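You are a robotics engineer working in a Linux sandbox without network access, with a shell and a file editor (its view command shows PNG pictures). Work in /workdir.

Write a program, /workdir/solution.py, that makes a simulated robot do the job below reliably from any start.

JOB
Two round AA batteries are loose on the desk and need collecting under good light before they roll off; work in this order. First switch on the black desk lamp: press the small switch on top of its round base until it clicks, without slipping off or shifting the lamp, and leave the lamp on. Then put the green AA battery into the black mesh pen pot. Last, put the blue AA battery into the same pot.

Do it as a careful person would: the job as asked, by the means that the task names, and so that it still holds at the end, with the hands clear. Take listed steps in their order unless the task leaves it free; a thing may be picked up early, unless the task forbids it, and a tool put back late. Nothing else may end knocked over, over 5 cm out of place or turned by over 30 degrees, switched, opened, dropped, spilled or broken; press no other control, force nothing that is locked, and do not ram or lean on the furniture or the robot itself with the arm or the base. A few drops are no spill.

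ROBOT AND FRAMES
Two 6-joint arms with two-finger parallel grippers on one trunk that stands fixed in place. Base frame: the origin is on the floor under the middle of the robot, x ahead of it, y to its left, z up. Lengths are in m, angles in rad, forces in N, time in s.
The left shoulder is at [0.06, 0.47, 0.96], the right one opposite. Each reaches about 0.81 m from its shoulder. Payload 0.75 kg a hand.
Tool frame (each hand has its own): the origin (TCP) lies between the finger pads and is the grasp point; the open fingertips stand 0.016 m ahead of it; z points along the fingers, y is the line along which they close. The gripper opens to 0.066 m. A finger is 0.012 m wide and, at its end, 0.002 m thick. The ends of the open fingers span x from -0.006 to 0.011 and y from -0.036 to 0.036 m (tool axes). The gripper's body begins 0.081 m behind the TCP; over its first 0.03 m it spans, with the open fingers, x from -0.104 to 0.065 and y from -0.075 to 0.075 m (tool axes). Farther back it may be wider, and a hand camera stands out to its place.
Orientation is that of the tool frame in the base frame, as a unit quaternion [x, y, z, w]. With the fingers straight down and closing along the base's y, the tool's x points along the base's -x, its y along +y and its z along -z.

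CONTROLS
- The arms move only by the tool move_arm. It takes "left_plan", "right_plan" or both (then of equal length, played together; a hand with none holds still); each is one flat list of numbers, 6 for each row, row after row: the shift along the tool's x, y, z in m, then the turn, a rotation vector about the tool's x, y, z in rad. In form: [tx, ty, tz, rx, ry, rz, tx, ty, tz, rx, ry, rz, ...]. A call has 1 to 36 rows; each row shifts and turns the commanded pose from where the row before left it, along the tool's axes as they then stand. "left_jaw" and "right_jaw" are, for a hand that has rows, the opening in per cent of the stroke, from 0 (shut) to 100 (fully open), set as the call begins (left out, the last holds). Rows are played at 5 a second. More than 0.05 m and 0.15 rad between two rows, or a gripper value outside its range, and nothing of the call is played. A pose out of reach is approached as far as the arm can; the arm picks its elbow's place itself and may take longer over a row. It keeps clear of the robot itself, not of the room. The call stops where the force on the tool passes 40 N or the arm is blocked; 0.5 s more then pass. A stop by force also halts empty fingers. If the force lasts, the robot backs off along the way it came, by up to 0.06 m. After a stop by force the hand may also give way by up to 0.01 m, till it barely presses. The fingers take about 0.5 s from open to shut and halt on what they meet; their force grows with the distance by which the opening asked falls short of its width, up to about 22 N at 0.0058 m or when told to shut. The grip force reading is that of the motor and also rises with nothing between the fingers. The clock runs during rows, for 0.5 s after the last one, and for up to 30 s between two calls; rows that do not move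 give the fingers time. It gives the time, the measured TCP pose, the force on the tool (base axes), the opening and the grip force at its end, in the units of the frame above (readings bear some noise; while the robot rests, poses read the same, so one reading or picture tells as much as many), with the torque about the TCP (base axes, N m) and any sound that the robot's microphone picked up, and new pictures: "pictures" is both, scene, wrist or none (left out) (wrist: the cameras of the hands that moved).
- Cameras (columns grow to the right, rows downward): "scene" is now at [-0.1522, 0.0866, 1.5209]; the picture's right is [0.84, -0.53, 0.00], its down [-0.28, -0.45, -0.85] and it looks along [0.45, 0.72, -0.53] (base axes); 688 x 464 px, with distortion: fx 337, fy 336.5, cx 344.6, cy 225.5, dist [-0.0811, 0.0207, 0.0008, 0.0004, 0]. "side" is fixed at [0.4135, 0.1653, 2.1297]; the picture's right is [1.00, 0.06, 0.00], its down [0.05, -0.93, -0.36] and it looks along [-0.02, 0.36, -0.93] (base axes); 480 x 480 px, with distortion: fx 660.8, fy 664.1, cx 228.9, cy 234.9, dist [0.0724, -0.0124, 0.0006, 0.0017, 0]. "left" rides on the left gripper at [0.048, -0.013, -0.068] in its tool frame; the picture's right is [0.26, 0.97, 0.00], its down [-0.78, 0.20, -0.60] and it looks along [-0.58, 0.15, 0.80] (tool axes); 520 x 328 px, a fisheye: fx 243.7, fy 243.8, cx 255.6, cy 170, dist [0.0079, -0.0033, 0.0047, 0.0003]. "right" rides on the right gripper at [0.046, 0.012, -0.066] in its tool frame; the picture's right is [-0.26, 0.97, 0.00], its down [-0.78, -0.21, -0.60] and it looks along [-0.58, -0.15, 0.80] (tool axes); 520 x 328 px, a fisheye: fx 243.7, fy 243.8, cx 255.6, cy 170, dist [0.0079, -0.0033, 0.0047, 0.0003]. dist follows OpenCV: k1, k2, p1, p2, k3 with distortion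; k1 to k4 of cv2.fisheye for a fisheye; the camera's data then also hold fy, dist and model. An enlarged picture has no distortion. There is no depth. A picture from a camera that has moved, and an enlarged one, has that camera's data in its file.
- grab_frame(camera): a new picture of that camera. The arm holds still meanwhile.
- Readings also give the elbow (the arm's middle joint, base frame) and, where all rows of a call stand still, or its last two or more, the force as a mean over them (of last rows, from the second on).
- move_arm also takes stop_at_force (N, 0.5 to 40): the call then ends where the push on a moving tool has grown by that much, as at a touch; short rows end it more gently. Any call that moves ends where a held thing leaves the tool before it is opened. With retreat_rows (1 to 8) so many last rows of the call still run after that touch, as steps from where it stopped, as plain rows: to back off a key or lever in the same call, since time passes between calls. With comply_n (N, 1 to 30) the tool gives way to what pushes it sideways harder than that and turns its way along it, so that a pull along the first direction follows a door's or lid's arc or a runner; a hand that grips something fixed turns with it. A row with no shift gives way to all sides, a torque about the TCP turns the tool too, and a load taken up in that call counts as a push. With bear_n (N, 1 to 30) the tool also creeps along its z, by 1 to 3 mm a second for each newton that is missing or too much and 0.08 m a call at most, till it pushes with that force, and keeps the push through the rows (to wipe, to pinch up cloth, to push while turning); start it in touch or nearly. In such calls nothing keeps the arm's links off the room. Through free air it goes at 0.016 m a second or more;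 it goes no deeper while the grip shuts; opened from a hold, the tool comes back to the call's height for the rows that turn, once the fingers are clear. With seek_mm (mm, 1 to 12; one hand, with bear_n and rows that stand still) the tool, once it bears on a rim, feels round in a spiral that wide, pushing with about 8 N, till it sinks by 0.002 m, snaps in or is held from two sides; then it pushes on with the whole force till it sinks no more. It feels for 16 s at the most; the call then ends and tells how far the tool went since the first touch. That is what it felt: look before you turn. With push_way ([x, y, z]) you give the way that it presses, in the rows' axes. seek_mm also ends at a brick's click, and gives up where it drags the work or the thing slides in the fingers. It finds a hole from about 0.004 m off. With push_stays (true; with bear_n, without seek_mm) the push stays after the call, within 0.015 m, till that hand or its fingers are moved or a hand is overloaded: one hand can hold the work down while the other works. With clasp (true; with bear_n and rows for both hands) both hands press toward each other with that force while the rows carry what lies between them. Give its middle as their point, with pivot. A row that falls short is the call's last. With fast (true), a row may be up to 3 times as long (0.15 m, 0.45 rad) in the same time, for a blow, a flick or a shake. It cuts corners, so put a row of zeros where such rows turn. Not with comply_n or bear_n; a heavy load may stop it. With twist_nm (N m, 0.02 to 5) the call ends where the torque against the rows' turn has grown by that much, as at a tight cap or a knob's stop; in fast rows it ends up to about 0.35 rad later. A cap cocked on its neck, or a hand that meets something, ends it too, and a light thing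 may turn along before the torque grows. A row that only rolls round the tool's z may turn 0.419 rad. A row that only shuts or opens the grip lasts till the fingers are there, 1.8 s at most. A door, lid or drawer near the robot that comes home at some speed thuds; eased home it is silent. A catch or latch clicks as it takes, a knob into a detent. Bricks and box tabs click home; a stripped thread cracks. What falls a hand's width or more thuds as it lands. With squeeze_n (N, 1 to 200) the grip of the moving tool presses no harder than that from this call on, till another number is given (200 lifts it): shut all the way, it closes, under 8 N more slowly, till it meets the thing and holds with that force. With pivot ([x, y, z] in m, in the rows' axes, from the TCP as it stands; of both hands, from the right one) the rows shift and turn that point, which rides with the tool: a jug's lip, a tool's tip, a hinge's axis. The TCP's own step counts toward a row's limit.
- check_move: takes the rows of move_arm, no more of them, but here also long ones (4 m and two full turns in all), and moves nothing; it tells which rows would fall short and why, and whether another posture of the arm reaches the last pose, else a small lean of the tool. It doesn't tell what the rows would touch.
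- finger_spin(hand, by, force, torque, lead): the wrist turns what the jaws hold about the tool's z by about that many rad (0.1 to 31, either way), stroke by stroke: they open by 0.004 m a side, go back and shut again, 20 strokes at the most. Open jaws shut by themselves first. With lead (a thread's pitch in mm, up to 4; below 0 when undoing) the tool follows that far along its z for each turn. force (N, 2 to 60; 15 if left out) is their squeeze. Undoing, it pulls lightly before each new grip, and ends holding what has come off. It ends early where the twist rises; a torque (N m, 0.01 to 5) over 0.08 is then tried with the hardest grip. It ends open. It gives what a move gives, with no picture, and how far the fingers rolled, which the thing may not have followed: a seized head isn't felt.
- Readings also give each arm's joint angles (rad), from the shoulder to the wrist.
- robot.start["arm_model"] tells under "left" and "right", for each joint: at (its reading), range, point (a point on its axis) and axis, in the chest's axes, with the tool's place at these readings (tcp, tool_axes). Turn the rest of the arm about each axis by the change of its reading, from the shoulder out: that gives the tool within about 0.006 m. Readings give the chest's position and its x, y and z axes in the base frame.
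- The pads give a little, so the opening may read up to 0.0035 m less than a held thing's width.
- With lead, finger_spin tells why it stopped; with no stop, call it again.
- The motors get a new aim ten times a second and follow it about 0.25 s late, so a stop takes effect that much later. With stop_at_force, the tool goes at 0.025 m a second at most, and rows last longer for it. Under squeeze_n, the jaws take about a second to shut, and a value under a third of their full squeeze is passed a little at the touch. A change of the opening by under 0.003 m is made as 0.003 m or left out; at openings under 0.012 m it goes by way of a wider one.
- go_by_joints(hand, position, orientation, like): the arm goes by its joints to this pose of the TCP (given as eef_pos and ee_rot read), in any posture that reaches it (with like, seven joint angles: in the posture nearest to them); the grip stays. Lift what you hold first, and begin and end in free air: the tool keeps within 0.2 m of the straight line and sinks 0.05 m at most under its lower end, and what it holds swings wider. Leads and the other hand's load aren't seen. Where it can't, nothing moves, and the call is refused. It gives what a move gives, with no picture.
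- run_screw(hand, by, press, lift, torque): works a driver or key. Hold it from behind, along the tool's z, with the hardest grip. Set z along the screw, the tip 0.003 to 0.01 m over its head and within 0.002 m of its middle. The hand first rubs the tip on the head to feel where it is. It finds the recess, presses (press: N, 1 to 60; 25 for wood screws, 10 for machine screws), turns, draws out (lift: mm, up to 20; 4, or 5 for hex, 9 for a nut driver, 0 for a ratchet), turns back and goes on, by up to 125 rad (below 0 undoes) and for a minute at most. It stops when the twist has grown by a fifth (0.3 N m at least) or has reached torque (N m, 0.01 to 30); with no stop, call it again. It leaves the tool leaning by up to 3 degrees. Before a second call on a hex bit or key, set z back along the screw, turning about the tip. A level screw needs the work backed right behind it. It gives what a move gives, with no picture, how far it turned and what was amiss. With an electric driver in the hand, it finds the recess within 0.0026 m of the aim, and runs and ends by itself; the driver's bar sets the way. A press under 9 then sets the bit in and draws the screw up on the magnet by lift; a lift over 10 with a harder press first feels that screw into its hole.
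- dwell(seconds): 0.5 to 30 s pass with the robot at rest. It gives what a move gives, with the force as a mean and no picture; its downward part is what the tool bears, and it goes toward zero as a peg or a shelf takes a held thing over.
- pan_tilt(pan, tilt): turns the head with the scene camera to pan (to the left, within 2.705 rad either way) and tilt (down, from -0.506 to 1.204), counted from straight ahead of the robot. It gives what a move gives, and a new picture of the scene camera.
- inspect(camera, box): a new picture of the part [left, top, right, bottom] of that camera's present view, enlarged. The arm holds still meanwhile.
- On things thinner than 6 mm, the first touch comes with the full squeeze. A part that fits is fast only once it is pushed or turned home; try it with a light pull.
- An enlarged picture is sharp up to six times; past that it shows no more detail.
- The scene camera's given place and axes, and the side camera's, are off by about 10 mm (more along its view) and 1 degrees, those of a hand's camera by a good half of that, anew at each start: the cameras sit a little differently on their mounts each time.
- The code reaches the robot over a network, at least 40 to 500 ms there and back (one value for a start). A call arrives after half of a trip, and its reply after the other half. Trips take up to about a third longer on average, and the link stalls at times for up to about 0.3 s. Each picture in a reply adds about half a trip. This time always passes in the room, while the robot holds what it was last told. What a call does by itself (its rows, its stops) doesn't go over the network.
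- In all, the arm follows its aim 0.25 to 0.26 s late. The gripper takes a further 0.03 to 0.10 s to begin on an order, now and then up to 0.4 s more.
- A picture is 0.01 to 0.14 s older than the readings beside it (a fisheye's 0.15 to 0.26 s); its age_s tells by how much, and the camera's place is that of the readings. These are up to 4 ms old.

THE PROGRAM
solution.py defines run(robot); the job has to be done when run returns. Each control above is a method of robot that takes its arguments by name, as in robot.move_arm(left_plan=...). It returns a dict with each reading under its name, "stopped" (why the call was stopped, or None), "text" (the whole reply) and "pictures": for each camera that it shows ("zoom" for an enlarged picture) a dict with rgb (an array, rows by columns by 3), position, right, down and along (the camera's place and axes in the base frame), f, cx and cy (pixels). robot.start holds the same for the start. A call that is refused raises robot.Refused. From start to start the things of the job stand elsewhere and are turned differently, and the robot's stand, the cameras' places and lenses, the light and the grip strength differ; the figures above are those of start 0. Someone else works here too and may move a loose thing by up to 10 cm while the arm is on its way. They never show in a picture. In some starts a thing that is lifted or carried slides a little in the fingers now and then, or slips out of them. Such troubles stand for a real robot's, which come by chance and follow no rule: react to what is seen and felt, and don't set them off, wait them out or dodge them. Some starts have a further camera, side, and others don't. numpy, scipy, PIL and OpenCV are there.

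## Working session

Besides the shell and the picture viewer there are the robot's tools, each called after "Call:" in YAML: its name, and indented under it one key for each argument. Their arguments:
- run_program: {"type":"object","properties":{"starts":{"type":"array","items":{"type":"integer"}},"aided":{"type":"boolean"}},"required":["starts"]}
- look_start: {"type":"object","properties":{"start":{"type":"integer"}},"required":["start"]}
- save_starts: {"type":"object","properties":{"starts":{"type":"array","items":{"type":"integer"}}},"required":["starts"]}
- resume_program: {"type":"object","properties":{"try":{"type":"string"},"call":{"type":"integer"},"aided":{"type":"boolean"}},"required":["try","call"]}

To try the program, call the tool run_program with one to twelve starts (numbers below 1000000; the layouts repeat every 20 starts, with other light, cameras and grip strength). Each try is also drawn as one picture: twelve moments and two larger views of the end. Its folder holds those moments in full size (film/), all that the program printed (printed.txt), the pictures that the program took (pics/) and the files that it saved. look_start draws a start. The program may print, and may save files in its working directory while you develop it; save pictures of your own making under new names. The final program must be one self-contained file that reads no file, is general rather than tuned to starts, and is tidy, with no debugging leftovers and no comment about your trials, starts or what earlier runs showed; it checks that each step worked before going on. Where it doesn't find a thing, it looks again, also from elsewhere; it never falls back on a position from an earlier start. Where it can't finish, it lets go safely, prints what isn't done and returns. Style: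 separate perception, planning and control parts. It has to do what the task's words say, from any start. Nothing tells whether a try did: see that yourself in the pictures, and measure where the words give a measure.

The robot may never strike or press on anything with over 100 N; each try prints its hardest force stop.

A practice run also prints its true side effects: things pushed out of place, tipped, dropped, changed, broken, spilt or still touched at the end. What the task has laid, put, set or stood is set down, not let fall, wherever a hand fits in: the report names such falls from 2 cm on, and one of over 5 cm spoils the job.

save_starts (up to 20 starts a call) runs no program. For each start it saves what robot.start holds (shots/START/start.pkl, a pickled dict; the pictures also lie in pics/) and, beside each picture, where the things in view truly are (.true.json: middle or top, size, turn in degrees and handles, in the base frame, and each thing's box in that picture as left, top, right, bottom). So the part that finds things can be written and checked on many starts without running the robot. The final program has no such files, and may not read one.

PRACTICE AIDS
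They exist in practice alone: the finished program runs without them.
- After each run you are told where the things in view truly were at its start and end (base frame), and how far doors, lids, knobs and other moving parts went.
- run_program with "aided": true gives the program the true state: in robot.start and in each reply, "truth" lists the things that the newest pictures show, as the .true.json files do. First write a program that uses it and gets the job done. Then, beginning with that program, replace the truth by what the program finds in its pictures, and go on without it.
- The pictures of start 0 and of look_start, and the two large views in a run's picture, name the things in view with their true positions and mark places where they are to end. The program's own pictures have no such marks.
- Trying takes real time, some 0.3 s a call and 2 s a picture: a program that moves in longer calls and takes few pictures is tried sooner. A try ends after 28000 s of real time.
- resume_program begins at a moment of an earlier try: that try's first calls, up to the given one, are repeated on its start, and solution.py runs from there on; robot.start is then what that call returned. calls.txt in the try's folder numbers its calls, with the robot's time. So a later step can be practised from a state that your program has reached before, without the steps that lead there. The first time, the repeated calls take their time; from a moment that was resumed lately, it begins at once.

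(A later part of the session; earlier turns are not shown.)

```bash
cd /workdir && cat src/00_head.py src/05_things.py src/10_view.py src/12_hand.py
```

```text
"""Switch on the desk lamp, then put the green and the blue AA cell into the pen pot.

Parts: geometry, perception (pictures -> places), planning (places -> poses and
paths), control (poses -> robot calls) and the job itself. Units: m, rad, N.
"""
from copy import copy
from dataclasses import dataclass, field, replace
from itertools import product

import cv2
import numpy as np
from scipy import ndimage
from scipy.optimize import least_squares
from scipy.spatial.transform import Rotation

# Sizes of the things. The lamp's parts are given from the middle of its foot.
DESK_Z = 0.76
CELL_RADIUS, CELL_LENGTH, CELL_CAP = 0.0071, 0.050, 0.012
COLOUR_CHANNELS = {"green": 1, "blue": 2}
MASK_SHRINKAGE = 0.8  # pixels that a coloured patch loses at its edge
POT_RADIUS, POT_HEIGHT, POT_RIM, POT_BAND = 0.040, 0.098, 0.003, 0.006
MESH_WIRE = 0.0022
BASE_RADIUS, BASE_WALL = 0.085, 0.013
BUTTON, BUTTON_RADIUS, BUTTON_HEIGHT = np.array([0.047, -0.030, 0.025]), 0.0077, 0.0045
STEM_FOOT, STEM_KNEE, STEM_END = np.array([[0, 0, 0.045], [0, 0.045, 0.275], [0, -0.17, 0.41]])
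STEM_SPREAD, STEM_RADIUS = np.array([0.009, 0, 0]), 0.0035
LAMP_RODS = [((0, 0, 0.02), (0, 0, 0.04), 0.017), ((0, 0.012, 0.06), (0, 0.033, 0.15), 0.007),
             (STEM_FOOT + STEM_SPREAD, STEM_KNEE + STEM_SPREAD, STEM_RADIUS),
             (STEM_FOOT - STEM_SPREAD, STEM_KNEE - STEM_SPREAD, STEM_RADIUS), (STEM_KNEE, STEM_END, 0.014)]
SHADE_MOUTH, SHADE_TOP = np.array([[0, -0.222, 0.325], [0, -0.188, 0.452]])
SHADE_PROFILE = (0, 0.015, 0.075, 0.13), (0.07, 0.069, 0.031, 0.028)

# The robot's own deck, and how far from a shoulder the desk can be reached.
DECK_MIDDLE, DECK_HALF = np.array([-0.15, 0, 0.435]), np.array([0.345, 0.66, 0.4])
REACH = 0.74

# A finger in the tool frame: its tip, and how two of its edges run back from there (x, y per m).
TIP_X, TIP_Z, TIP_THICKNESS = (0.0004, 0.0101), 0.016, 0.0019
OUTER_SLOPE, INNER_SLOPE = (0.2055, 0.4232), (-0.3522, 0.0953)
FINGERTIPS, HAND_CAMERA = np.array([np.mean(TIP_X), 0, TIP_Z]), np.array([0.047, 0, -0.067])
FULL_OPENING, RELEASE_PLAY = 0.066, 0.006
GRIP_OFFSET, TIP_GAP = 0.007, 0.001

UP = np.array([0.0, 0.0, 1.0])


class Trouble(Exception):
    """A step did not work out."""


# ------------------------------------------------------------------ geometry

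def unit(v):
    return v / np.maximum(np.linalg.norm(v, axis=-1, keepdims=True), 1e-12)


def turn(rotvec):
    return Rotation.from_rotvec(rotvec).as_matrix()


def about(axis, angle):
    """Rotation matrices about axis 0, 1 or 2, for an angle or an array of angles."""
    angle = np.asarray(angle, float)
    i, j = (axis + 1) % 3, (axis + 2) % 3
    m = np.zeros(angle.shape + (3, 3))
    m[..., axis, axis] = 1
    m[..., i, i] = m[..., j, j] = np.cos(angle)
    m[..., j, i] = np.sin(angle)
    m[..., i, j] = -np.sin(angle)
    return m


def heading(angle):
    """Level unit vectors."""
    return np.stack([np.cos(angle), np.sin(angle), np.zeros_like(angle)], -1)


def bearing(v):
    return np.arctan2(v[..., 1], v[..., 0])


def level_distance(a, b):
    return np.linalg.norm((a - b)[..., :2], axis=-1)


def wrap(angle):
    return (angle + np.pi) % (2 * np.pi) - np.pi


def grid(*values):
    return [v.ravel() for v in np.meshgrid(*values)]


# ------------------------------------------------------------------ the things

@dataclass
class Lamp:
    foot: np.ndarray
    yaw: float

    def place(self, offsets):
        return self.foot + np.asarray(offsets) @ about(2, self.yaw).T

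    @property
    def button(self):
        return self.place(BUTTON)


@dataclass
class Cell:
    """A cell; its axis points toward the metal cap."""
    middle: np.ndarray
    axis: np.ndarray

    @property
    def sleeve(self):
        """The middle of the coloured part."""
        return self.middle - CELL_CAP / 2 * self.axis

    @staticmethod
    def with_sleeve(sleeve, axis):
        return Cell(sleeve + CELL_CAP / 2 * axis, axis)

    def points(self, count=7):
        reach = CELL_LENGTH / 2 - CELL_RADIUS / 2
        return self.middle + np.linspace(-reach, reach, count)[:, None] * self.axis

    def gripped(self, tcp, axes):
        """The cell as it sits in the fingers once they have shut on it at this pose."""
        axis = self.axis @ axes
        return Load((self.middle - tcp) @ axes * [1, 0, 1], unit(axis * ([0, 1, 0] if abs(axis[1]) > 0.7 else [1, 0, 1])))


class Load(Cell):
    """A cell between the fingers, in the tool frame."""

    @property
    def endwise(self):
        return self.axis[1] != 0

    @property
    def width(self):
        return CELL_LENGTH if self.endwise else 2 * CELL_RADIUS

    def in_base(self, tcp, axes):
        return Cell(tcp + axes @ self.middle, axes @ self.axis)


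@dataclass
class Scene:
    """What is known of the desk: the lamp, the middle of the pot's foot, the loose cells,
    and the hand orientations with which the present step has failed."""
    lamp: Lamp = None
    pot: np.ndarray = None
    cells: dict = field(default_factory=dict)
    tried: list = field(default_factory=list)

    @property
    def mouth(self):
        return self.pot + POT_HEIGHT * UP

    def without(self, colour):
        return replace(self, cells={name: cell for name, cell in self.cells.items() if name != colour})


# ------------------------------------------------------------------ perception

class View:
    """One picture with its camera."""

    def __init__(self, picture, origin=None, axes=None):
        self.rgb = np.asarray(picture["rgb"], np.float32)
        self.grey = self.rgb.mean(2)
        self.size = np.array(self.grey.shape[::-1])
        if origin is None:
            origin = picture["position"]
            axes = np.column_stack([picture["right"], picture["down"], picture["along"]])
        self.origin = np.array(origin, float)
        self.axes = Rotation.from_matrix(axes).as_matrix()
        self.focal = np.array([picture["f"], picture.get("fy", picture["f"])], float)
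        self.centre = np.array([picture["cx"], picture["cy"]], float)
        self.dist = np.array(picture.get("dist", np.zeros(5)), float)
        self.fisheye = picture.get("model") == "fisheye"
        self._smooth = {}

    def project(self, points):
        """Pixels of points; those outside the lens's field land far off the picture."""
        x, y, z = np.moveaxis((points - self.origin) @ self.axes, -1, 0)
        k = self.dist
        radius = np.maximum(np.hypot(x, y), 1e-9)
        if self.fisheye:
            angle = np.arctan2(radius, z)
            seen = angle < 1.08
            a2 = angle * angle
            scale = angle * (1 + a2 * (k[0] + a2 * (k[1] + a2 * (k[2] + a2 * k[3])))) / radius
            u, v = x * scale, y * scale
        else:
            seen = radius < 2.0 * z
            x, y = x / np.maximum(z, 1e-3), y / np.maximum(z, 1e-3)
            r2 = x * x + y * y
            scale = 1 + r2 * (k[0] + r2 * (k[1] + r2 * k[4]))
            u = x * scale + 2 * k[2] * x * y + k[3] * (r2 + 2 * x * x)
            v = y * scale + 2 * k[3] * x * y + k[2] * (r2 + 2 * y * y)
        return np.where(seen[..., None], np.stack([u, v], -1) * self.focal + self.centre, -1e4)

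    def rays(self, pixels):
        pixels = np.asarray(pixels, float)
        flat = ((pixels - self.centre) / self.focal).reshape(-1, 1, 2)
        lens = cv2.fisheye if self.fisheye else cv2
        xy = lens.undistortPoints(flat, np.eye(3), self.dist).reshape(pixels.shape)
        return unit(np.concatenate([xy, np.ones_like(xy[..., :1])], -1) @ self.axes.T)

    def on_level(self, pixels, z):
        rays = self.rays(pixels)
        return self.origin + rays * ((z - self.origin[2]) / np.minimum(rays[..., 2:], -0.02))

    def holds(self, pixels, border=2):
        return np.all((pixels > border) & (pixels < self.size - 1 - border), -1)

    def pixels_per_m(self, point):
        offset = point - self.origin
        return self.focal[0] / (np.linalg.norm(offset) if self.fisheye else offset @ self.axes[:, 2])

    def without_wires(self, point):
        """The view with the dark wires of a mesh at this point wiped out."""
        size = 2 * round(MESH_WIRE / 2 * self.pixels_per_m(point)) + 1
        wiped = copy(self)
        wiped.grey = cv2.morphologyEx(cv2.GaussianBlur(self.grey, (0, 0), 0.6), cv2.MORPH_CLOSE,
                                      cv2.getStructuringElement(cv2.MORPH_ELLIPSE, (size, size)))
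        wiped._smooth = {}
        return wiped

    def brightness(self, pixels, blur=0.7):
        blur = round(float(blur), 1)
        if blur not in self._smooth:
            self._smooth[blur] = cv2.GaussianBlur(self.grey, (0, 0), blur)
        return ndimage.map_coordinates(self._smooth[blur], [pixels[..., 1], pixels[..., 0]],
                                       order=1, mode="nearest")


# An outline is an array (3, ..., n, 3): points, directions along it, and
# directions toward the side that is expected to look lighter.

def line(start, end, lighter, count):
    share = (np.arange(count)[:, None] + 0.5) / count
    start, end, lighter = (np.asarray(v, float)[..., None, :] for v in (start, end, lighter))
    return np.stack(np.broadcast_arrays(start + share * (end - start), unit(end - start), lighter))


def arc(centre, radius, middle, half, count, lighter=1):
    """Part of a level circle; lighter is 1 for its outside and -1 for its inside."""
    share = (2 * np.arange(count) + 1) / count - 1
    angle = np.asarray(middle)[..., None] + np.asarray(half)[..., None] * share
    out = heading(angle)
    return np.stack(np.broadcast_arrays(centre[..., None, :] + radius * out,
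                                        heading(angle + np.pi / 2), lighter * out))


def flanks(view, start, end, radius, count):
    """The two edges of a dark rod as the camera sees it."""
    across = unit(np.cross(end - start, start - view.origin))
    return join(*(line(start + radius * side, end + radius * side, side, count) for side in (across, -across)))


def join(*outlines):
    return np.concatenate(outlines, -2)


def shifted(outline, shifts):
    return np.stack(np.broadcast_arrays(outline[0] + shifts[..., None, :], outline[1], outline[2]))


def trace(view, outline):
    """Pixels of an outline, and its normals in the picture toward the lighter side."""
    points, along, lighter = outline
    pixels = view.project(points)
    tangent = unit(view.project(points + 1e-4 * along) - pixels)
    normal = tangent[..., ::-1] * [1, -1]
    side = np.sum(normal * (view.project(points + 1e-4 * lighter) - pixels), -1, keepdims=True)
    return pixels, normal * np.sign(side)


def contrast(view, outline, step):
    """How well the picture shows each outline: -1 to 1 for each of its points."""
    pixels, normal = trace(view, outline)
    light, dark = (view.brightness(pixels + s * normal, max(0.6 * step, 0.5)) for s in (step, -step))
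    return np.tanh((light - dark) / (0.1 * (light + dark) + 2)) * view.holds(pixels)


def nearest_edges(view, outline, reach):
    """For each point of an outline: the best edge across it, the normal and a weight."""
    pixels, normal = trace(view, outline)
    offsets = np.arange(-reach - 1.5, reach + 1.6, 0.5)
    profile = view.brightness(pixels[:, None] + offsets[:, None] * normal[:, None])
    rise = profile[:, 4:] - profile[:, :-4]
    offsets = offsets[2:-2]
    strength = np.clip(rise / (0.15 * (profile[:, 4:] + profile[:, :-4]) + 3), 0, None)
    peak = (rise[:, 1:-1] >= rise[:, :-2]) & (rise[:, 1:-1] > rise[:, 2:])
    merit = peak * strength[:, 1:-1] * np.exp(-0.5 * (offsets[1:-1] / reach) ** 2)
    row, best = np.arange(len(pixels)), merit.argmax(1) + 1
    before, at, after = (rise[row, best + i] for i in (-1, 0, 1))
    shift = offsets[best] + np.clip(0.25 * (after - before) / np.maximum(2 * at - before - after, 1e-6), -0.5, 0.5)
    weight = np.minimum(strength[row, best], 1) * (merit.max(1) > 0) * view.holds(pixels)
    return pixels + shift[:, None] * normal, normal, weight


def fit_outlines(views, model, start, spread, reaches):
    """Move the parameters of model(parameters, view) until its outlines lie on edges.

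    spread is how far each parameter may be from start, reaches the pixels searched in
    each round. Returns the parameters and the share of points that found their edge.
    """
    start, spread = np.asarray(start, float), np.asarray(spread, float)
    x = np.zeros(len(start))

    def pixels(at):
        return np.concatenate([v.project(model(start + at * spread, v)[0]) for v in views])

    for reach in reaches:
        found = [nearest_edges(v, model(start + x * spread, v), reach) for v in views]
        edge, normal, weight = (np.concatenate(part) for part in zip(*found))
        here = pixels(x)
        miss = np.sum((edge - here) * normal, 1)
        slope = np.stack([np.sum((pixels(x + 1e-3 * e) - here) * normal, 1) / 1e-3
                          for e in np.eye(len(x))], 1)
        weight = weight * (np.abs(slope).max(1) < 1e4)
        step = np.zeros(len(x))
        for scale in np.geomspace(reach, max(0.15 * reach, 0.5), 6):
            w = weight / (1 + ((miss - slope @ step) / scale) ** 2) ** 2
            step = np.linalg.solve(slope.T @ (w[:, None] * slope) + np.eye(len(x)), slope.T @ (w * miss) - x)
        x = x + step
    hit = (np.abs(miss - slope @ step) < 1.0) & (weight > 0.25)
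    return start + x * spread, float(hit.mean())


def place_scores(view, model, places, step):
    """How well model(places, view) fits the picture at each of the places."""
    return np.concatenate([contrast(view, model(part, view), step).mean(-1)
                           for part in np.array_split(places, len(places) // 3000 + 1)])


def peaks(places, score, apart, count):
    """The places with the best scores that lie apart from each other; each with its score."""
    found = []
    for _ in range(count):
        found.append((places[score.argmax()], float(score.max())))
        score = np.where(np.linalg.norm(places - found[-1][0], axis=1) < apart, -np.inf, score)
    return found


def fix_place(view, model, guess, doubt, detail, depth=0.0):
    """Place and score of a thing whose edges are detail or more apart; places near the guess are preferred.

    It lies within doubt of the guess: on its level or, given a depth, across the line of sight
    and within that depth along it.
    """
    scale, sight = view.pixels_per_m(guess), guess - view.origin
    across = np.linalg.svd([sight if depth else UP])[2][1:]
    step = max(detail / 2 * scale, 1.0)
    shifts = np.arange(-doubt, doubt, max(0.8 * step / scale, doubt / 50))
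    stride = detail / np.ptp(model(guess, view)[0][:, 0])
    layers = round(depth / np.linalg.norm(sight) / stride)
    stretch = 1 + stride * np.arange(-layers, layers + 1)[:, None, None]
    places = view.origin + (stretch * (sight + np.column_stack(grid(shifts, shifts)) @ across)).reshape(-1, 3)
    remoteness = np.linalg.norm(places - guess, axis=1) / max(doubt, depth)
    place = places[(place_scores(view, model, places, step) - 0.1 * remoteness).argmax()]
    ways = np.vstack([across, unit(place - view.origin)])
    x, _ = fit_outlines([view], lambda x, _: model(place + x @ ways, view), np.zeros(3),
                        [0.004, 0.004, max(depth, 0.0005)], [2 * step, 1.2 * step + 1, 2])
    place = place + x @ ways
    return place, float(contrast(view, model(place, view), step).mean())


def desk_places(view, shoulders):
    """Places on the desk that are in the picture and within an arm's reach."""
    places = np.column_stack(grid(np.arange(-0.2, 0.85, 0.005), np.arange(-1.25, 1.25, 0.005), [DESK_Z]))
    return places[within_reach(places, shoulders) & view.holds(view.project(places))]


def within_reach(places, shoulders):
    beside_deck = np.any(np.abs(places - DECK_MIDDLE)[..., :2] > DECK_HALF[:2], -1)
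    return beside_deck & (np.min([level_distance(places, s) for s in shoulders.values()], 0) < REACH)


def finger_outline(opening):
    """The fingers' edges that the hand camera sees against the desk, in the tool frame."""
    parts, inside = [], opening / 2 - 0.0003
    for side in (1, -1):
        mirror = np.array([1, side, 1])
        corner, edge = mirror * [TIP_X[1], inside + TIP_THICKNESS, TIP_Z], mirror * [*OUTER_SLOPE, -1]
        parts.append(line(corner + 0.001 * edge, corner + 0.04 * edge, [0, side, 0.3], 16))
        if opening > 0.04:
            heel, edge = mirror * [TIP_X[0], inside, TIP_Z], mirror * [*INNER_SLOPE, -1]
            parts.append(line(heel, heel + 0.03 * edge, [0, -side, 0], 12))
            parts.append(line(heel + [0.0087, 0, 0], heel + [0.001, 0, 0], [0, -side, 0], 6))
    return join(*parts)


def fit_hand_mount(pictures, origin, axes):
    """The hand camera's true place and axes in the tool frame, from pairs of opening and picture."""
    openings = {View(picture, origin, axes): opening for opening, picture in pictures}

    def model(error, view):
        outline = finger_outline(openings[view])
        outline[0] -= origin + error[:3]
        outline = outline @ turn(error[3:])
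        outline[0] += origin
        return outline

    shifts = np.column_stack(grid(*[np.arange(-0.018, 0.0181, 0.0015)] * 3))
    score = sum(contrast(view, shifted(finger_outline(opening), -shifts), 2.5).mean(-1)
                for view, opening in openings.items())
    fits = [fit_outlines(list(openings), model, [*shift, 0, 0, 0], [0.004, 0.004, 0.006] + [0.007] * 3, [5, 3, 2])
            for shift, _ in peaks(shifts, score, 0.003, 10)]
    error, share = max(fits, key=lambda fit: fit[1])
    return origin + error[:3], turn(error[3:]) @ axes, share


def fit_head_mount(views, feet):
    """The shift and turn of the head camera on its mount with which all views agree on one foot."""
    seen = [(foot - view.origin) @ view.axes for view, foot in zip(views, feet)]

    def misfit(x):
        parts = [x[:6] / [0.01, 0.01, 0.02, 0.018, 0.018, 0.018]]
        for view, offset in zip(views, seen):
            expected = ((np.array([*x[6:], DESK_Z]) - view.origin) @ view.axes - x[:3]) @ turn(x[3:6])
            parts += [(unit(expected) - unit(offset)) / 0.001,
                      [(np.linalg.norm(expected) - np.linalg.norm(offset)) / 0.01]]
        return np.concatenate(parts)

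    x = least_squares(misfit, [0] * 6 + list(feet[0][:2]), x_scale=0.01, loss="soft_l1", f_scale=2).x
    return x[:3], turn(x[3:6])
```

```bash
cd /workdir && cat src/14_lamp.py src/16_cell.py
```

```text
def foot_outline(foot, view):
    toward = bearing(view.origin - foot)
    return join(arc(foot, BASE_RADIUS, toward, 1.5, 20),
                arc(foot + BASE_WALL * UP, BASE_RADIUS, toward + np.pi, 1.5, 20))


def button_outline(top, view):
    toward = bearing(view.origin - top)
    return join(arc(top - BUTTON_HEIGHT * UP, BUTTON_RADIUS, toward, 1.35, 20),
                arc(top - 0.0005 * UP, BUTTON_RADIUS, toward, 1.3, 20, -1),
                arc(top, BUTTON_RADIUS, toward + np.pi, 1.3, 12, -1))


def stem_scores(view, foot, yaws):
    """How well the picture shows the lamp's stem and the top of its shade, for each yaw."""
    root, knee, mouth, top = (foot + about(2, yaws) @ part for part in (STEM_FOOT, STEM_KNEE, SHADE_MOUTH, SHADE_TOP))
    outline = join(flanks(view, root, knee, 0.007, 12), flanks(view, (mouth + 2 * top) / 3, top, 0.027, 5))
    return contrast(view, outline, 0.007 * view.pixels_per_m(foot)).mean(-1)


def find_foot(view, places):
    """The lamp's foot: a dark disc with a stem on it. None if there is none."""
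    yaws = np.radians(np.arange(0, 360, 5))
    discs = peaks(places, place_scores(view, foot_outline, places, 1.5), 0.03, 3)
    score, foot = max(((score + stem_scores(view, foot, yaws).max(), foot) for foot, score in discs), key=lambda f: f[0])
    if DEBUG: print('foot', round(score, 2))
    return foot if score > 1.1 else None


def fit_lamp(wide, close, guess):
    """The lamp, turned as its button and its stem tell. None if the close view does not show it."""
    foot, score = fix_place(close, foot_outline, guess, 0.02, 0.005)
    yaws = np.radians(np.arange(-180, 180, 0.5))
    slack = np.column_stack(grid([-0.001, 0, 0.001], [-0.001, 0, 0.001], [0]))
    buttons = foot + about(2, yaws) @ BUTTON + slack[:, None]
    button_scores = contrast(close, button_outline(buttons, close), 1.0).mean(-1).max(0)
    scores = button_scores + stem_scores(wide, foot, yaws)
    if DEBUG: print('lamp', round(score, 2), button_scores[scores.argmax()].round(2), scores.max().round(2), scores[np.abs(wrap(yaws - yaws[scores.argmax()])) > 0.2].max().round(2))
    return Lamp(foot, yaws[scores.argmax()]) if score > 0.5 else None


def find_button(view, guess, doubt):
    """The top of the button from close by; None if it is not within doubt of the guess."""
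    button, score = fix_place(view, button_outline, guess, doubt, 0.0016, 0.7 * doubt)
    if DEBUG: print('    button', ((button - guess) * 1000).round(1), round(score, 2))
    return button if score > 0.45 else None


def is_lit(view, lamp):
    """Whether the desk under the shade has the bulb's warm light, compared with the desk on the far side."""
    patch = np.column_stack(grid(*[np.linspace(-0.07, 0.07, 15)] * 2, [0]))
    values = []
    for middle in (SHADE_MOUTH * [1, 1, 0], SHADE_MOUTH * [1, -1, 0]):
        pixels = view.project(lamp.place(middle + patch - [0.05, 0, 0]))
        column, row = pixels[view.holds(pixels)].round().astype(int).T
        red, _, blue = view.rgb[row, column].T
        values.append(np.median((red - blue) / (red + blue + 1)) if len(red) else np.nan)
    if DEBUG: print('    warmth', round(values[0] - values[1], 3))
    return bool(values[0] - values[1] > 0.06)


def mouth_outline(mouth, view):
    """The outer and the inner edge of the dark band round the pot's mouth, and the wall below it."""
    under, inner = mouth - POT_BAND * UP, POT_RADIUS - POT_RIM
    toward = bearing(view.origin - mouth)
    near = np.arccos(np.minimum(POT_RADIUS / level_distance(view.origin, mouth), 0.5))
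    return join(arc(under, POT_RADIUS, toward, near, 14), arc(mouth, POT_RADIUS, toward + np.pi, np.pi - near, 16),
                arc(mouth, inner, toward, near, 14, -1), arc(under, inner, toward + np.pi, np.pi - near - 0.2, 20, -1),
                flanks(view, mouth - 0.7 * POT_HEIGHT * UP, under, POT_RADIUS - 0.001, 6))


def pot_outline(pot, view):
    toward = bearing(view.origin - pot)
    return join(mouth_outline(pot + POT_HEIGHT * UP, view),
                flanks(view, pot, pot + POT_HEIGHT / 2 * UP, POT_RADIUS - 0.001, 5),
                arc(pot, POT_RADIUS, toward, 1.4, 16), arc(pot + POT_BAND * UP, POT_RADIUS, toward, 1.0, 8, -1))


def mesh_score(view, wiped, mouth):
    """0 to 1 for how plainly dark wires show on the inside of the pot's far wall."""
    wires = cv2.GaussianBlur(wiped.grey - view.grey, (0, 0), 0.001 * view.pixels_per_m(mouth)) / (wiped.grey + 5)
    angle, depth = grid(np.linspace(-2, 2, 30), np.linspace(0.008, 0.03, 5))
    wall = mouth + (POT_RADIUS - POT_RIM / 2) * heading(bearing(mouth - view.origin) + angle) - depth[:, None] * UP
    column, row = np.clip(view.project(wall).round().astype(int), 0, view.size - 1).T
    return min(np.percentile(wires[row, column], 70) / 0.07, 1)


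def find_mouth(view, guess, doubt, least):
    """The middle of the pot's mouth from close by; None unless it is seen best within doubt of the guess."""
    wiped = view.without_wires(guess)
    fits = [fix_place(wiped, mouth_outline, guess, doubt, 0.003, 0.7 * doubt)]
    fits.append(fix_place(wiped, mouth_outline, fits[0][0], 0.05, 0.003))
    (mouth, score), (rival, rival_score) = ((place, fit + 0.2 * mesh_score(view, wiped, place)) for place, fit in fits)
    if DEBUG: print('    rim', ((mouth - guess) * 1000).round(1), round(score, 2), 'rival', ((rival - mouth) * 1000).round(), round(rival_score, 2))
    if score < least or rival_score > score + 0.02 and level_distance(rival, mouth) > 0.012:
        return None
    return mouth


def colour_mask(view, colour):
    rgb = cv2.GaussianBlur(view.rgb, (0, 0), 0.6)
    own, others = rgb[..., COLOUR_CHANNELS[colour]], np.delete(rgb, COLOUR_CHANNELS[colour], 2).max(2)
    tint = (own - others) / (own + 15)
    return tint > 0.17 + np.clip(np.median(tint), -0.03, 0.08)


def colour_patches(view, colour, scale):
    """The pixels of each patch of a colour that could be a cell, at scale pixels a metre."""
    mask = colour_mask(view, colour)
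    if scale > 1000:
        mask = ndimage.binary_opening(mask, np.ones((3, 3)))
    labels = ndimage.label(ndimage.maximum_filter(mask, 2 * int(0.003 * scale) + 3))[0] * mask
    patches = [np.argwhere(labels[box] == label)[:, ::-1] + [box[1].start, box[0].start]
               for label, box in enumerate(ndimage.find_objects(labels), 1)]
    return [patch for patch in patches if 5e-5 < len(patch) / scale ** 2 < 3e-3]


def cell_surface(view, middle, axis, stations, half_angle):
    """Pixels of the side of a cell that faces the camera, at stations along its axis."""
    across = unit(np.cross(axis, view.origin - middle))
    along, angle = (v[:, None] for v in grid(stations, np.linspace(-half_angle, half_angle, 13)))
    return view.project(middle + along * axis
                        + CELL_RADIUS * (np.cos(angle) * np.cross(across, axis) + np.sin(angle) * across))


def fit_sleeve(view, patch, guess, normal, doubt):
    """Move a cell until its sleeve covers the patch; also the misfit in m.

    doubt is for its slide along and across its axis, its turn about the normal and its distance.
    """
    directions = heading(np.linspace(0, 2 * np.pi, 24, endpoint=False))[:, :2].T
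    directions = directions[:, view.holds(patch[(patch @ directions).argmax(0)], border=0)]
    extent = (patch @ directions).max(0) + MASK_SHRINKAGE
    ends = np.array([-0.5, 0.5]) * (CELL_LENGTH - CELL_CAP)
    ways = np.array([guess.axis, np.cross(normal, guess.axis), np.zeros(3), unit(guess.sleeve - view.origin)])

    def moved(x):
        return Cell.with_sleeve(guess.sleeve + x @ ways, turn(x[2] * normal) @ guess.axis)

    def misses(x):
        cell = moved(x)
        pixels = cell_surface(view, cell.sleeve, cell.axis, ends, 1.45)
        return ((pixels @ directions).max(0) - extent) / view.pixels_per_m(guess.middle)

    x = least_squares(lambda x: np.r_[misses(x) / 0.002, x / doubt], np.zeros(4), x_scale=[0.002, 0.002, 0.1, 0.002]).x
    return moved(x), float(np.sqrt(np.mean(misses(x) ** 2)))


def with_cap(view, cell):
    """The cell with its axis toward the metal cap, which is the end with more shine."""
    stations = (CELL_LENGTH - CELL_CAP) / 2 + np.linspace(0.15, 0.75, 5) * CELL_CAP
    shine = [view.brightness(cell_surface(view, cell.sleeve, end * cell.axis, stations, 1.0)) for end in (1, -1)]
    shine = [values.mean() + 2 * values.std() for values in shine]
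    if DEBUG: print('    shine', np.round(shine))
    return Cell.with_sleeve(cell.sleeve, cell.axis if shine[0] > shine[1] else -cell.axis)


def lies_on_grey(view, place):
    pixels = view.project(place + 0.036 * heading(np.linspace(0, 2 * np.pi, 40)))
    column, row = np.clip(pixels.round().astype(int), 0, view.size - 1).T
    rgb = view.rgb[row, column]
    return np.mean(np.ptp(rgb, axis=1) / (rgb.max(1) + 15) < 0.42) > 0.8


def colour_spots(view, colour, near):
    """Small patches of a colour on the level of the point near, the closest first: pixels and places."""
    spots = [(patch, view.on_level(patch, near[2])) for patch in colour_patches(view, colour, view.pixels_per_m(near))]
    spots = [(patch, points) for patch, points in spots
             if level_distance(points, points.mean(0)).max() < 0.8 * CELL_LENGTH and lies_on_grey(view, points.mean(0))]
    return sorted(spots, key=lambda spot: level_distance(spot[1].mean(0), near))


def lying_cell(view, colour, near, radius, depth=0.0001):
    """The cell of a colour that lies within radius of the point near, or None."""
    for patch, points in colour_spots(view, colour, near):
        middle = points.mean(0)
        axis = unit(np.linalg.svd(points - middle, full_matrices=False)[2][0] * [1, 1, 0])
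        cell, misfit = fit_sleeve(view, patch, Cell.with_sleeve(middle, axis), UP, [0.02, 0.02, 2, depth])
        if DEBUG: print('   ', colour, ((cell.sleeve - near) * 1000).round(1), 'misfit', round(misfit * 1000, 1))
        if level_distance(middle, near) < radius and misfit < 0.0015 + 1.8 / view.pixels_per_m(middle):
            return with_cap(view, cell)
    return None


def held_cell(view, colour, guess, closing):
    """The cell between the fingers, which may have slid across their closing line; None if unseen."""
    patches = colour_patches(view, colour, view.pixels_per_m(guess.sleeve))
    fits = [fit_sleeve(view, patch, guess, closing, [0.01, 0.003, 0.25, 0.0001]) for patch in patches]
    fits = [fit for fit in fits if np.linalg.norm(fit[0].middle - guess.middle) < 0.02]
    cell, misfit = min(fits, key=lambda fit: fit[1], default=(None, np.inf))
    if DEBUG: print('    held', round(misfit * 1000, 1))
    return cell if misfit < 0.003 else None


def shows_in_pot(view, colour, pot, heights):
    """Whether a good part of a coloured sleeve shows within the pot's wall at one of these heights."""
    disc = np.column_stack(grid(*[np.arange(-POT_RADIUS, POT_RADIUS, 0.001)] * 2, [0]))
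    disc, mask, area = disc[np.linalg.norm(disc, axis=1) < POT_RADIUS - POT_RIM], colour_mask(view, colour), 0
    for height in heights:
        pixels = view.project(pot + height * UP + disc)
        column, row = pixels[view.holds(pixels)].round().astype(int).T
        area = max(area, mask[row, column].sum() * 0.001 ** 2)
    if DEBUG: print('    in pot', colour, round(area * 1e6))
    return area > 0.15 * 2 * CELL_RADIUS * (CELL_LENGTH - CELL_CAP)
```

```bash
cd /workdir && cat src/30_plan.py
```

```text
# ------------------------------------------------------------------ planning

UPPER_ARM, ELBOW_OFFSET, FOREARM, HAND_LENGTH = 0.30585, 0.196, 0.3, 0.1997
TOOL_ON_WRIST = np.array([[0.0, 0, 1], [0, 1, 0], [-1, 0, 0]])
JOINT_LOW = np.array([-2.9, -1.7, 0.78, -2.85, 0.24, -2.9])
JOINT_HIGH = np.array([2.9, 1.19, 2.8, 2.85, 2.1, 2.9])
JOINT_STIFFNESS = np.array([150.0, 265, 227, 20, 37, 10])
FOLDED = np.array([0.0, -0.65, 1.5, 0.0, 1.95, 0.0])
POINTING_DOWN = np.diag([-1.0, 1, -1])
MOUTH_IN_SIGHT = np.array([-0.045, 0, 0.17])  # from the hand's camera at its first look, in tool axes
POT_SHIFT = 0.028

# The gripper's body and its cameras as balls (x, y, z, radius) in the tool frame.
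HAND_BALLS = np.array(
    [[x, y, -0.094, 0.021] for x in (-0.012, 0.012) for y in (-0.058, -0.03, 0, 0.03, 0.058)]
    + [[0.054, y, -0.078, 0.019] for y in (-0.013, 0.013)]
    + [[-0.088, 0, -0.118, 0.034], [-0.05, 0, -0.125, 0.03]]
    + [[0, 0, z, 0.036] for z in (-0.125, -0.15, -0.175, -0.2)])
SHOULDER_RADIUS = 0.08
FOREARM_RADII = np.array([0.05, 0.045, 0.036, 0.028, 0.028, 0.028, 0.03, 0.032, 0.034, 0.034])


def arm_frames(shoulder, joints):
    """Elbow, wrist, TCP and tool axes for joint angles (..., 6)."""
    waist, lift, bend, roll, pitch, twist = np.moveaxis(joints, -1, 0)
    upper = about(2, waist) @ about(1, lift + ELBOW_OFFSET)
    fore = about(2, waist) @ about(1, lift + bend - np.pi / 2)
    elbow = shoulder + UPPER_ARM * upper[..., 2]
    wrist = elbow + FOREARM * fore[..., 0]
    axes = fore @ about(0, roll) @ about(1, pitch) @ about(0, twist) @ TOOL_ON_WRIST
    return elbow, wrist, wrist + HAND_LENGTH * axes[..., 2], axes


def joints_for(shoulder, tcp, axes):
    """Joint angles for tool poses. The elbow stays up and the wrist bent to one side."""
    wrist = tcp - HAND_LENGTH * axes[..., 2] - shoulder
    span = np.linalg.norm(wrist, axis=-1)
    rise = np.arcsin(wrist[..., 2] / span)
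    upper, fore = (np.arccos(np.clip((a * a + span * span - b * b) / (2 * a * span), -1, 1))
                   for a, b in ((UPPER_ARM, FOREARM), (FOREARM, UPPER_ARM)))
    waist, lift, slope = bearing(wrist), np.pi / 2 - rise - upper - ELBOW_OFFSET, fore - rise
    m = np.swapaxes(about(2, waist) @ about(1, slope), -1, -2) @ axes @ TOOL_ON_WRIST.T
    return np.stack([waist, lift, slope - lift + np.pi / 2, np.arctan2(m[..., 1, 0], -m[..., 2, 0]),
                     np.arccos(np.clip(m[..., 0, 0], -1, 1)), np.arctan2(m[..., 0, 1], m[..., 0, 2])], -1)


def joint_room(joints):
    """How far the joints are from their limits; a straight wrist counts as one."""
    return np.minimum(joints - JOINT_LOW, JOINT_HIGH - joints).min(-1)


def point_slopes(shoulder, joints, point):
    """How a point of the tool moves with each joint: an array (6, 3)."""
    _, _, tcp, axes = arm_frames(shoulder, joints + 1e-5 * np.vstack([np.zeros(6), np.eye(6)]))
    places = tcp + axes @ point
    return (places[1:] - places[0]) / 1e-5


def tool_axes(azimuth, pitch, sideways=0.0):
    """Fingers down, with the hand camera looking toward azimuth; pitch leans them that way."""
    return about(2, azimuth) @ about(1, -pitch) @ about(0, sideways) @ POINTING_DOWN


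def finger_balls(opening):
    """Points along the fingers' edges and balls within them."""
    depth = np.arange(0, 0.073, 0.008)
    z, thickness = TIP_Z - depth, TIP_THICKNESS + OUTER_SLOPE[1] * depth
    xs = TIP_X[0] + INNER_SLOPE[0] * depth, TIP_X[1] + OUTER_SLOPE[0] * depth
    half = [np.column_stack([x, opening / 2 + thickness, z, 0 * z]) for x in xs]
    half.append(np.column_stack([np.mean(xs, 0), opening / 2 + thickness / 2, z, thickness / 2]))
    half = np.concatenate(half)
    return np.concatenate([half, half * [1, -1, 1, 1]])


def rod_gap(points, start, end, radius):
    span = end - start
    share = np.clip((points - start) @ span / (span @ span), 0, 1)
    return np.linalg.norm(points - start - share[..., None] * span, axis=-1) - radius


def box_gap(*beyond):
    """Distance to a solid, from how far the points lie beyond it in each direction."""
    beyond = np.array(beyond)
    return np.linalg.norm(np.maximum(beyond, 0), axis=0) + np.minimum(beyond.max(0), 0)


def shade_gap(points, mouth, top):
    height = (points - mouth) @ unit(top - mouth)
    radius = np.linalg.norm(np.cross(points - mouth, unit(top - mouth)), axis=-1)
    return box_gap(0.85 * (radius - np.interp(height, *SHADE_PROFILE)), -height, height - SHADE_PROFILE[0][-1])


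def gaps(scene, points):
    """Distances from points to each known obstacle, by name."""
    z = points[..., 2]
    found = {"desk": z - DESK_Z,
             "deck": box_gap(*np.moveaxis(np.abs(points - DECK_MIDDLE) - DECK_HALF, -1, 0))}
    if scene.lamp is not None:
        foot = scene.lamp.foot
        found["foot"] = box_gap(level_distance(points, foot) - BASE_RADIUS, z - foot[2] - BUTTON[2])
        found["stem"] = np.min([rod_gap(points, *scene.lamp.place([a, b]), r) for a, b, r in LAMP_RODS], 0)
        found["shade"] = shade_gap(points, *scene.lamp.place([SHADE_MOUTH, SHADE_TOP]))
    if scene.pot is not None:
        wall = np.abs(level_distance(points, scene.pot) - POT_RADIUS + POT_RIM / 2) - POT_RIM / 2
        found["pot"] = box_gap(wall, z - scene.pot[2] - POT_HEIGHT)
    for colour, cell in scene.cells.items():
        found[colour] = rod_gap(points, *cell.points(2), CELL_RADIUS)
    return found


def clearances(scene, shoulder, joints, opening, held=None):
    """For each obstacle: the least gap of the fingers (with their load) and of the rest of the arm."""
    elbow, wrist, tcp, axes = arm_frames(shoulder, joints)
    front = finger_balls(opening)
    if held is not None:
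        front = np.concatenate([front, np.insert(held.points(), 3, CELL_RADIUS, axis=1)])
    balls = np.concatenate([front, HAND_BALLS])
    share = np.linspace(0, 1, len(FOREARM_RADII))[:, None]
    points = np.concatenate([tcp[..., None, :] + balls[:, :3] @ np.swapaxes(axes, -1, -2),
                             elbow[..., None, :] + share * (wrist - elbow)[..., None, :]], -2)
    radii = np.concatenate([balls[:, 3], FOREARM_RADII])
    found = {name: gap - radii for name, gap in gaps(scene, points).items()}
    found["shoulder"] = rod_gap(points[..., :len(balls), :], shoulder - 0.13 * UP, shoulder, SHOULDER_RADIUS) - balls[:, 3]
    return {name: (gap[..., :len(front)].min(-1), gap[..., len(front):].min(-1)) for name, gap in found.items()}


def clearance(scene, shoulder, joints, opening, held=None, touch=()):
    """The least gap of all; the fingers may touch the obstacles named in touch."""
    return np.min([body if name in touch else np.minimum(fingers, body) for name, (fingers, body)
                   in clearances(scene, shoulder, joints, opening, held).items()], 0)


@dataclass
class Approach:
    """A working pose of one arm. The hand comes by way of standoff and hover, both steps from that pose."""
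    side: str
    tcp: np.ndarray
    axes: np.ndarray
    hover: np.ndarray
    standoff: np.ndarray
    opening: float
    merit: float

    def follow(self, before, after):
        """Shift and turn along with a cell that is seen to lie otherwise than thought."""
        turned = about(2, wrap(2 * (bearing(after.axis) - bearing(before.axis))) / 2)
        self.tcp, self.axes = after.middle + turned @ (self.tcp - before.middle), turned @ self.axes


def best_approach(scene, side, shoulder, tcp, axes, hover, standoff, opening, liking, enough, least=0.002, **contact):
    """Of many poses with at least some clearance, the best in liking plus clearance (counted up to enough)."""
    way = tcp[:, None] + np.stack([0 * hover, hover / 2, hover, (hover + standoff) / 2, standoff], 1)
    joints = joints_for(shoulder, way, axes[:, None])
    room = joint_room(joints).min(1)
    usable = np.flatnonzero((room > 0) & (np.ptp(joints, axis=1).max(1) < 0.9))
    if not len(usable):
        return None
    liking = liking - 0.012 * sum(np.einsum("nij,ij->n", axes, tried) > 2.8 for tried in scene.tried)
    gap = clearance(scene, shoulder, joints[usable], opening, **contact)
    merit = (np.minimum(gap.min(1), enough) + 0.3 * np.minimum(gap[:, -1], 0.06)
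             + 0.05 * np.minimum(room[usable], 0.2) + liking[usable] - (gap.min(1) < least))
    best = usable[merit.argmax()]
    if gap[merit.argmax()].min() < least:
        return None
    return Approach(side, tcp[best], axes[best], hover[best], standoff[best], opening, merit.max())


def best_of(approaches):
    return max(filter(None, approaches), key=lambda approach: approach.merit, default=None)


def retreat_places(shoulder, tcp):
    """A way from above the desk back over the robot's own deck: up a little, then inward."""
    lifted = tcp + 0.03 * UP
    aside = tcp[1] - shoulder[1]
    ahead = max(0.16, np.sqrt(max(0.21 ** 2 - aside ** 2, 0)))
    return [lifted, np.array([min(tcp[0], shoulder[0] + ahead), tcp[1], max(lifted[2], 1.12)])]


def leading_point(axes):
    """Where the shut fingertips meet the button, in the tool frame: toward their lowest corner."""
    return [0.003, 0, TIP_Z] + np.clip(-axes[..., 2, :] / 0.3, -1, 1) * [0.005, TIP_THICKNESS, 0]


def plan_press(scene, shoulders):
    """Shut fingers on the button, the hand leaning so that the arm passes between stem and shade."""
    azimuth, lean, roll = map(np.radians, grid(np.arange(0, 360, 2.5), np.arange(35, 51, 2.5),
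                                               [-100, -85, -70, 70, 85, 100]))
    axes = tool_axes(azimuth, lean) @ about(2, roll)
    tcp = scene.lamp.button - np.einsum("nij,nj->ni", axes, leading_point(axes))
    hover, standoff = 0.027 * UP - 0.008 * axes[..., 0], 0.06 * UP - 0.075 * heading(azimuth)
    liking = -0.01 * (lean + np.abs(roll))
    return best_of(best_approach(scene, side, shoulder, tcp, axes, hover, standoff, 0.0, liking, 0.035,
                                 touch=("desk", "foot")) for side, shoulder in shoulders.items())


def best_grasp(scene, side, shoulder, tips, axes, opening, liking):
    """Of many poses with the fingers pointing at tips and just touching the desk, the best."""
    tcp = tips - axes @ FINGERTIPS
    lowest = tcp[:, 2] + (axes[:, 2] @ finger_balls(opening)[:, :3].T).min(1)
    rising = axes[..., 2] / axes[:, 2:, 2]
    standoff = 0.125 * rising + 0.02 * axes[..., 0]
    return best_approach(scene, side, shoulder, tcp + (DESK_Z + TIP_GAP - lowest)[:, None] * rising, axes,
                         0.4 * standoff * UP, standoff, opening, liking + 0.45 * opening, 0.025, 0.004, touch=("desk",))


def plan_cross_grasp(scene, side, shoulder, cell):
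    """A grip across the cell. Off its middle and leaning toward its long end, that end will hang low in the pot.

    A wide opening forgives more, but with a lean to the side it leaves the grip shallow.
    """
    end, pitch, sideways, offset = grid([0, np.pi], np.radians(range(-36, 43, 6)), np.radians(range(-20, 21, 5)),
                                        [-0.016, GRIP_OFFSET, 0.016])
    axes = tool_axes(bearing(cell.axis) + end, pitch, sideways)
    tips = cell.middle + offset[:, None] * heading(bearing(cell.axis) + end)
    liking = -0.006 * np.abs(pitch + np.radians(18)) - 0.01 * (offset != GRIP_OFFSET)
    return best_of(best_grasp(scene, side, shoulder, tips, axes, opening, liking - 150 * (opening * sideways) ** 2)
                   for opening in (0.042, 0.033, 0.026))


def plan_end_grasp(scene, side, shoulder, cell):
    """A grip by the two ends, for a cell that lies too close along something."""
    flank, pitch = map(np.radians, grid([-90, 90], range(-42, 43, 6)))
    axes = tool_axes(bearing(cell.axis) + flank, pitch)
    return best_of(best_grasp(scene, side, shoulder, cell.middle, axes, opening, -0.02 * np.abs(pitch))
                   for opening in (FULL_OPENING, 0.059))


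def plan_release(scene, side, shoulder, held, keep_axes=None):
    """The cell as deep in the pot as the fingers fit, the hand's camera looking steeply into it."""
    if held.endwise:
        return None
    aside, lean, flip = grid(np.radians(np.arange(-45, 46, 15)), np.radians(np.arange(10, 56, 7.5)), [0, np.pi])
    choices = tool_axes(bearing(scene.pot - shoulder) + aside, lean) @ about(2, flip)
    choices = choices if keep_axes is None else keep_axes[None]
    choice, ahead, depth = grid(np.arange(len(choices)), np.arange(-0.016, 0.025, 0.004), np.arange(-0.016, 0.041, 0.008))
    axes = choices[choice]
    tips = scene.mouth - depth[:, None] * UP - ahead[:, None] * unit(axes[..., 0] * [1, 1, 0])
    tcp = tips - axes @ FINGERTIPS
    load = tcp[:, None] + held.points() @ np.swapaxes(axes, -1, -2)
    lowest = load[..., 2].min(1) - scene.mouth[2]
    inside = level_distance(load, scene.pot).max(1) < POT_RADIUS - POT_RIM - CELL_RADIUS - 0.004
    hover = (0.015 - np.minimum(lowest, -depth))[:, None] * UP
    sight = axes @ MOUTH_IN_SIGHT
    standoff = scene.mouth - sight - axes @ HAND_CAMERA - tcp
    standoff[:, 2] = np.maximum(standoff[:, 2], hover[:, 2] + 0.025)
    liking = -0.18 * lowest + 0.06 * np.minimum(-unit(sight)[:, 2], 0.68)
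    return best_approach(scene, side, shoulder, tcp[inside], axes[inside], hover[inside], standoff[inside],
                         held.width + RELEASE_PLAY, liking[inside], 0.009, held=held)


def plan_set_down(scene, side, shoulder, held):
    """The cell lying level on the free desk, if possible between the pot and the robot."""
    distance, aside, azimuth = grid([0.12, 0.16, 0.21], np.linspace(-1.6, 1.6, 13), np.radians(range(0, 360, 20)))
    places = scene.pot + distance[:, None] * heading(bearing(-scene.pot) + aside)
    axes = tool_axes(azimuth, -np.arcsin(held.axis[2]) * np.sign(held.axis[0]))
    opening = held.width + RELEASE_PLAY
    tcp = places + CELL_RADIUS * UP - axes @ held.middle
    tcp[:, 2] = np.maximum(tcp[:, 2], DESK_Z - (axes[:, 2] @ finger_balls(opening)[:, :3].T).min(1))
    liking = np.minimum(gaps(scene, places)["deck"], 0.12) - 0.1 * distance - 0.015 * np.abs(aside)
    up = np.broadcast_to(UP, tcp.shape)
    return best_approach(scene, side, shoulder, tcp, axes, 0.05 * up, 0.125 * up, opening, liking, 0.04,
                         held=held, touch=("desk",))


def plan_pick(scene, shoulders, colour):
    """The best grasp; if possible one with which the cell need not be laid down on its way to the pot."""
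    cell, others, grasps = scene.cells[colour], scene.without(colour), []
    for (side, shoulder), plan_grasp in product(shoulders.items(), (plan_cross_grasp, plan_end_grasp)):
        grasp = plan_grasp(others, side, shoulder, cell)
        if grasp is None:
            continue
        carrying = others, side, shoulder, cell.gripped(grasp.tcp, grasp.axes)
        release = plan_release(*carrying)
        if release or plan_set_down(*carrying):
            grasp.merit += release.merit if release else -1
            grasps.append(grasp)
    return best_of(grasps)


def plan_pot_shift(scene, shoulders, colour):
    """A small step of the pot that makes room for gripping a cell beside it, or None."""
    away = bearing(scene.pot - scene.cells[colour].middle)
    for step in POT_SHIFT * heading(away + np.radians([0, -30, 30, -60, 60])):
        shifted_scene = replace(scene, pot=scene.pot + step)
        free = min(gap for name, gap in gaps(shifted_scene, shifted_scene.pot).items() if name not in ("desk", "pot"))
        if free > POT_RADIUS and plan_pick(shifted_scene, shoulders, colour):
            return step
    return None


def plan_pinch(scene, shoulders):
    """The fingers astride the pot's wall."""
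    place, flank, pitch = map(np.radians, grid(range(0, 360, 15), [-90, 90], range(-30, 31, 10)))
    axes = tool_axes(place + flank, pitch)
    tcp = scene.mouth - 0.018 * UP + (POT_RADIUS - POT_RIM / 2) * heading(place) - axes @ FINGERTIPS
    standoff = scene.mouth - axes @ (MOUTH_IN_SIGHT + HAND_CAMERA) - tcp
    hover = np.broadcast_to(0.035 * UP, tcp.shape)
    return best_of(best_approach(scene, side, shoulder, tcp, axes, hover, standoff, 0.03, -0.02 * np.abs(pitch), 0.05,
                                 touch=("pot",)) for side, shoulder in shoulders.items())


def plan_lookout(scene, side, shoulder, place):
    """The hand's camera looking down on a place from well above."""
    axes = tool_axes(*map(np.radians, grid(range(0, 360, 20), range(-20, 31, 10))))
    tcp = place - axes @ (HAND_CAMERA + [-0.1, 0, 0.32])
    return best_approach(scene, side, shoulder, tcp, axes, 0 * tcp, 0 * tcp, FULL_OPENING, 0.3 * tcp[:, 2], 0.08)


def subdivide(shoulder, start, end, shift, angle):
    """Joint angles from start (left out) to end, the tool moving by at most shift and angle between them."""
    _, _, tcp, axes = arm_frames(shoulder, np.linspace(start, end, 9))
    turns = Rotation.from_matrix(np.swapaxes(axes[:-1], 1, 2) @ axes[1:]).magnitude()
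    count = max(8 * np.linalg.norm(np.diff(tcp, axis=0), axis=1).max() / shift, 8 * turns.max() / angle,
                np.abs(end - start).max() / (1.5 * angle))
    return np.linspace(start, end, int(count) + 2)[1:]


def path_cost(scene, shoulder, start, end, opening, held):
    """Cost and least gap of straight moves in joint space; nearness to things costs much."""
    start, end = np.broadcast_arrays(start, end)
    joints = start[:, None] + np.linspace(0, 1, 17)[1:-1, None] * (end - start)[:, None]
    each = clearances(scene, shoulder, joints, opening, held)
    gap = np.min(list(each.values()), (0, 1))
    low = np.maximum(POT_HEIGHT + 0.02 - each["desk"][0], 0)
    length = np.linalg.norm((end - start) * [0.5, 0.4, 0.3, 0.1, 0.15, 0.06], axis=-1)
    worry = (np.maximum(0.07 - gap, 0) / 0.01) ** 2 + 2 * (low / 0.02) ** 2
    return length * (1 + worry.mean(1)), gap.min(1)


def plan_path(scene, shoulder, start, goal, opening, held=None):
    """Corners of a path in joint space that stays clear of everything known."""
    needed = min(0.025, 0.7 * clearance(scene, shoulder, np.array([start, goal]), opening, held).min())
    random = np.random.default_rng(0)

    def cost(a, b):
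        value, gap = path_cost(scene, shoulder, a, b, opening, held)
        return value + 1e3 * (gap < needed)

    corners, total = [start, (2 * start + goal) / 3, (start + 2 * goal) / 3, goal], np.inf
    for spread in (1.0, 1.0, 0.6, 0.6, 0.3, 0.3, 0.15, 0.15):
        for i in (1, 2):
            tries = corners[i] + spread * random.normal(size=(40, 6)) * [0.35, 0.4, 0.4, 0.15, 0.3, 0.3]
            tries = np.vstack([corners[i], np.clip(tries, JOINT_LOW, JOINT_HIGH)])
            corners[i] = tries[(cost(corners[i - 1], tries) + cost(tries, corners[i + 1])).argmin()]
        before, total = total, cost(np.array(corners[:-1]), np.array(corners[1:])).sum()
        if total < 1e3 and spread < 0.5 and total > 0.97 * before:
            break
    if total >= 1e3:
        raise Trouble("there is no clear way for the arm")
    return corners[1:]
```

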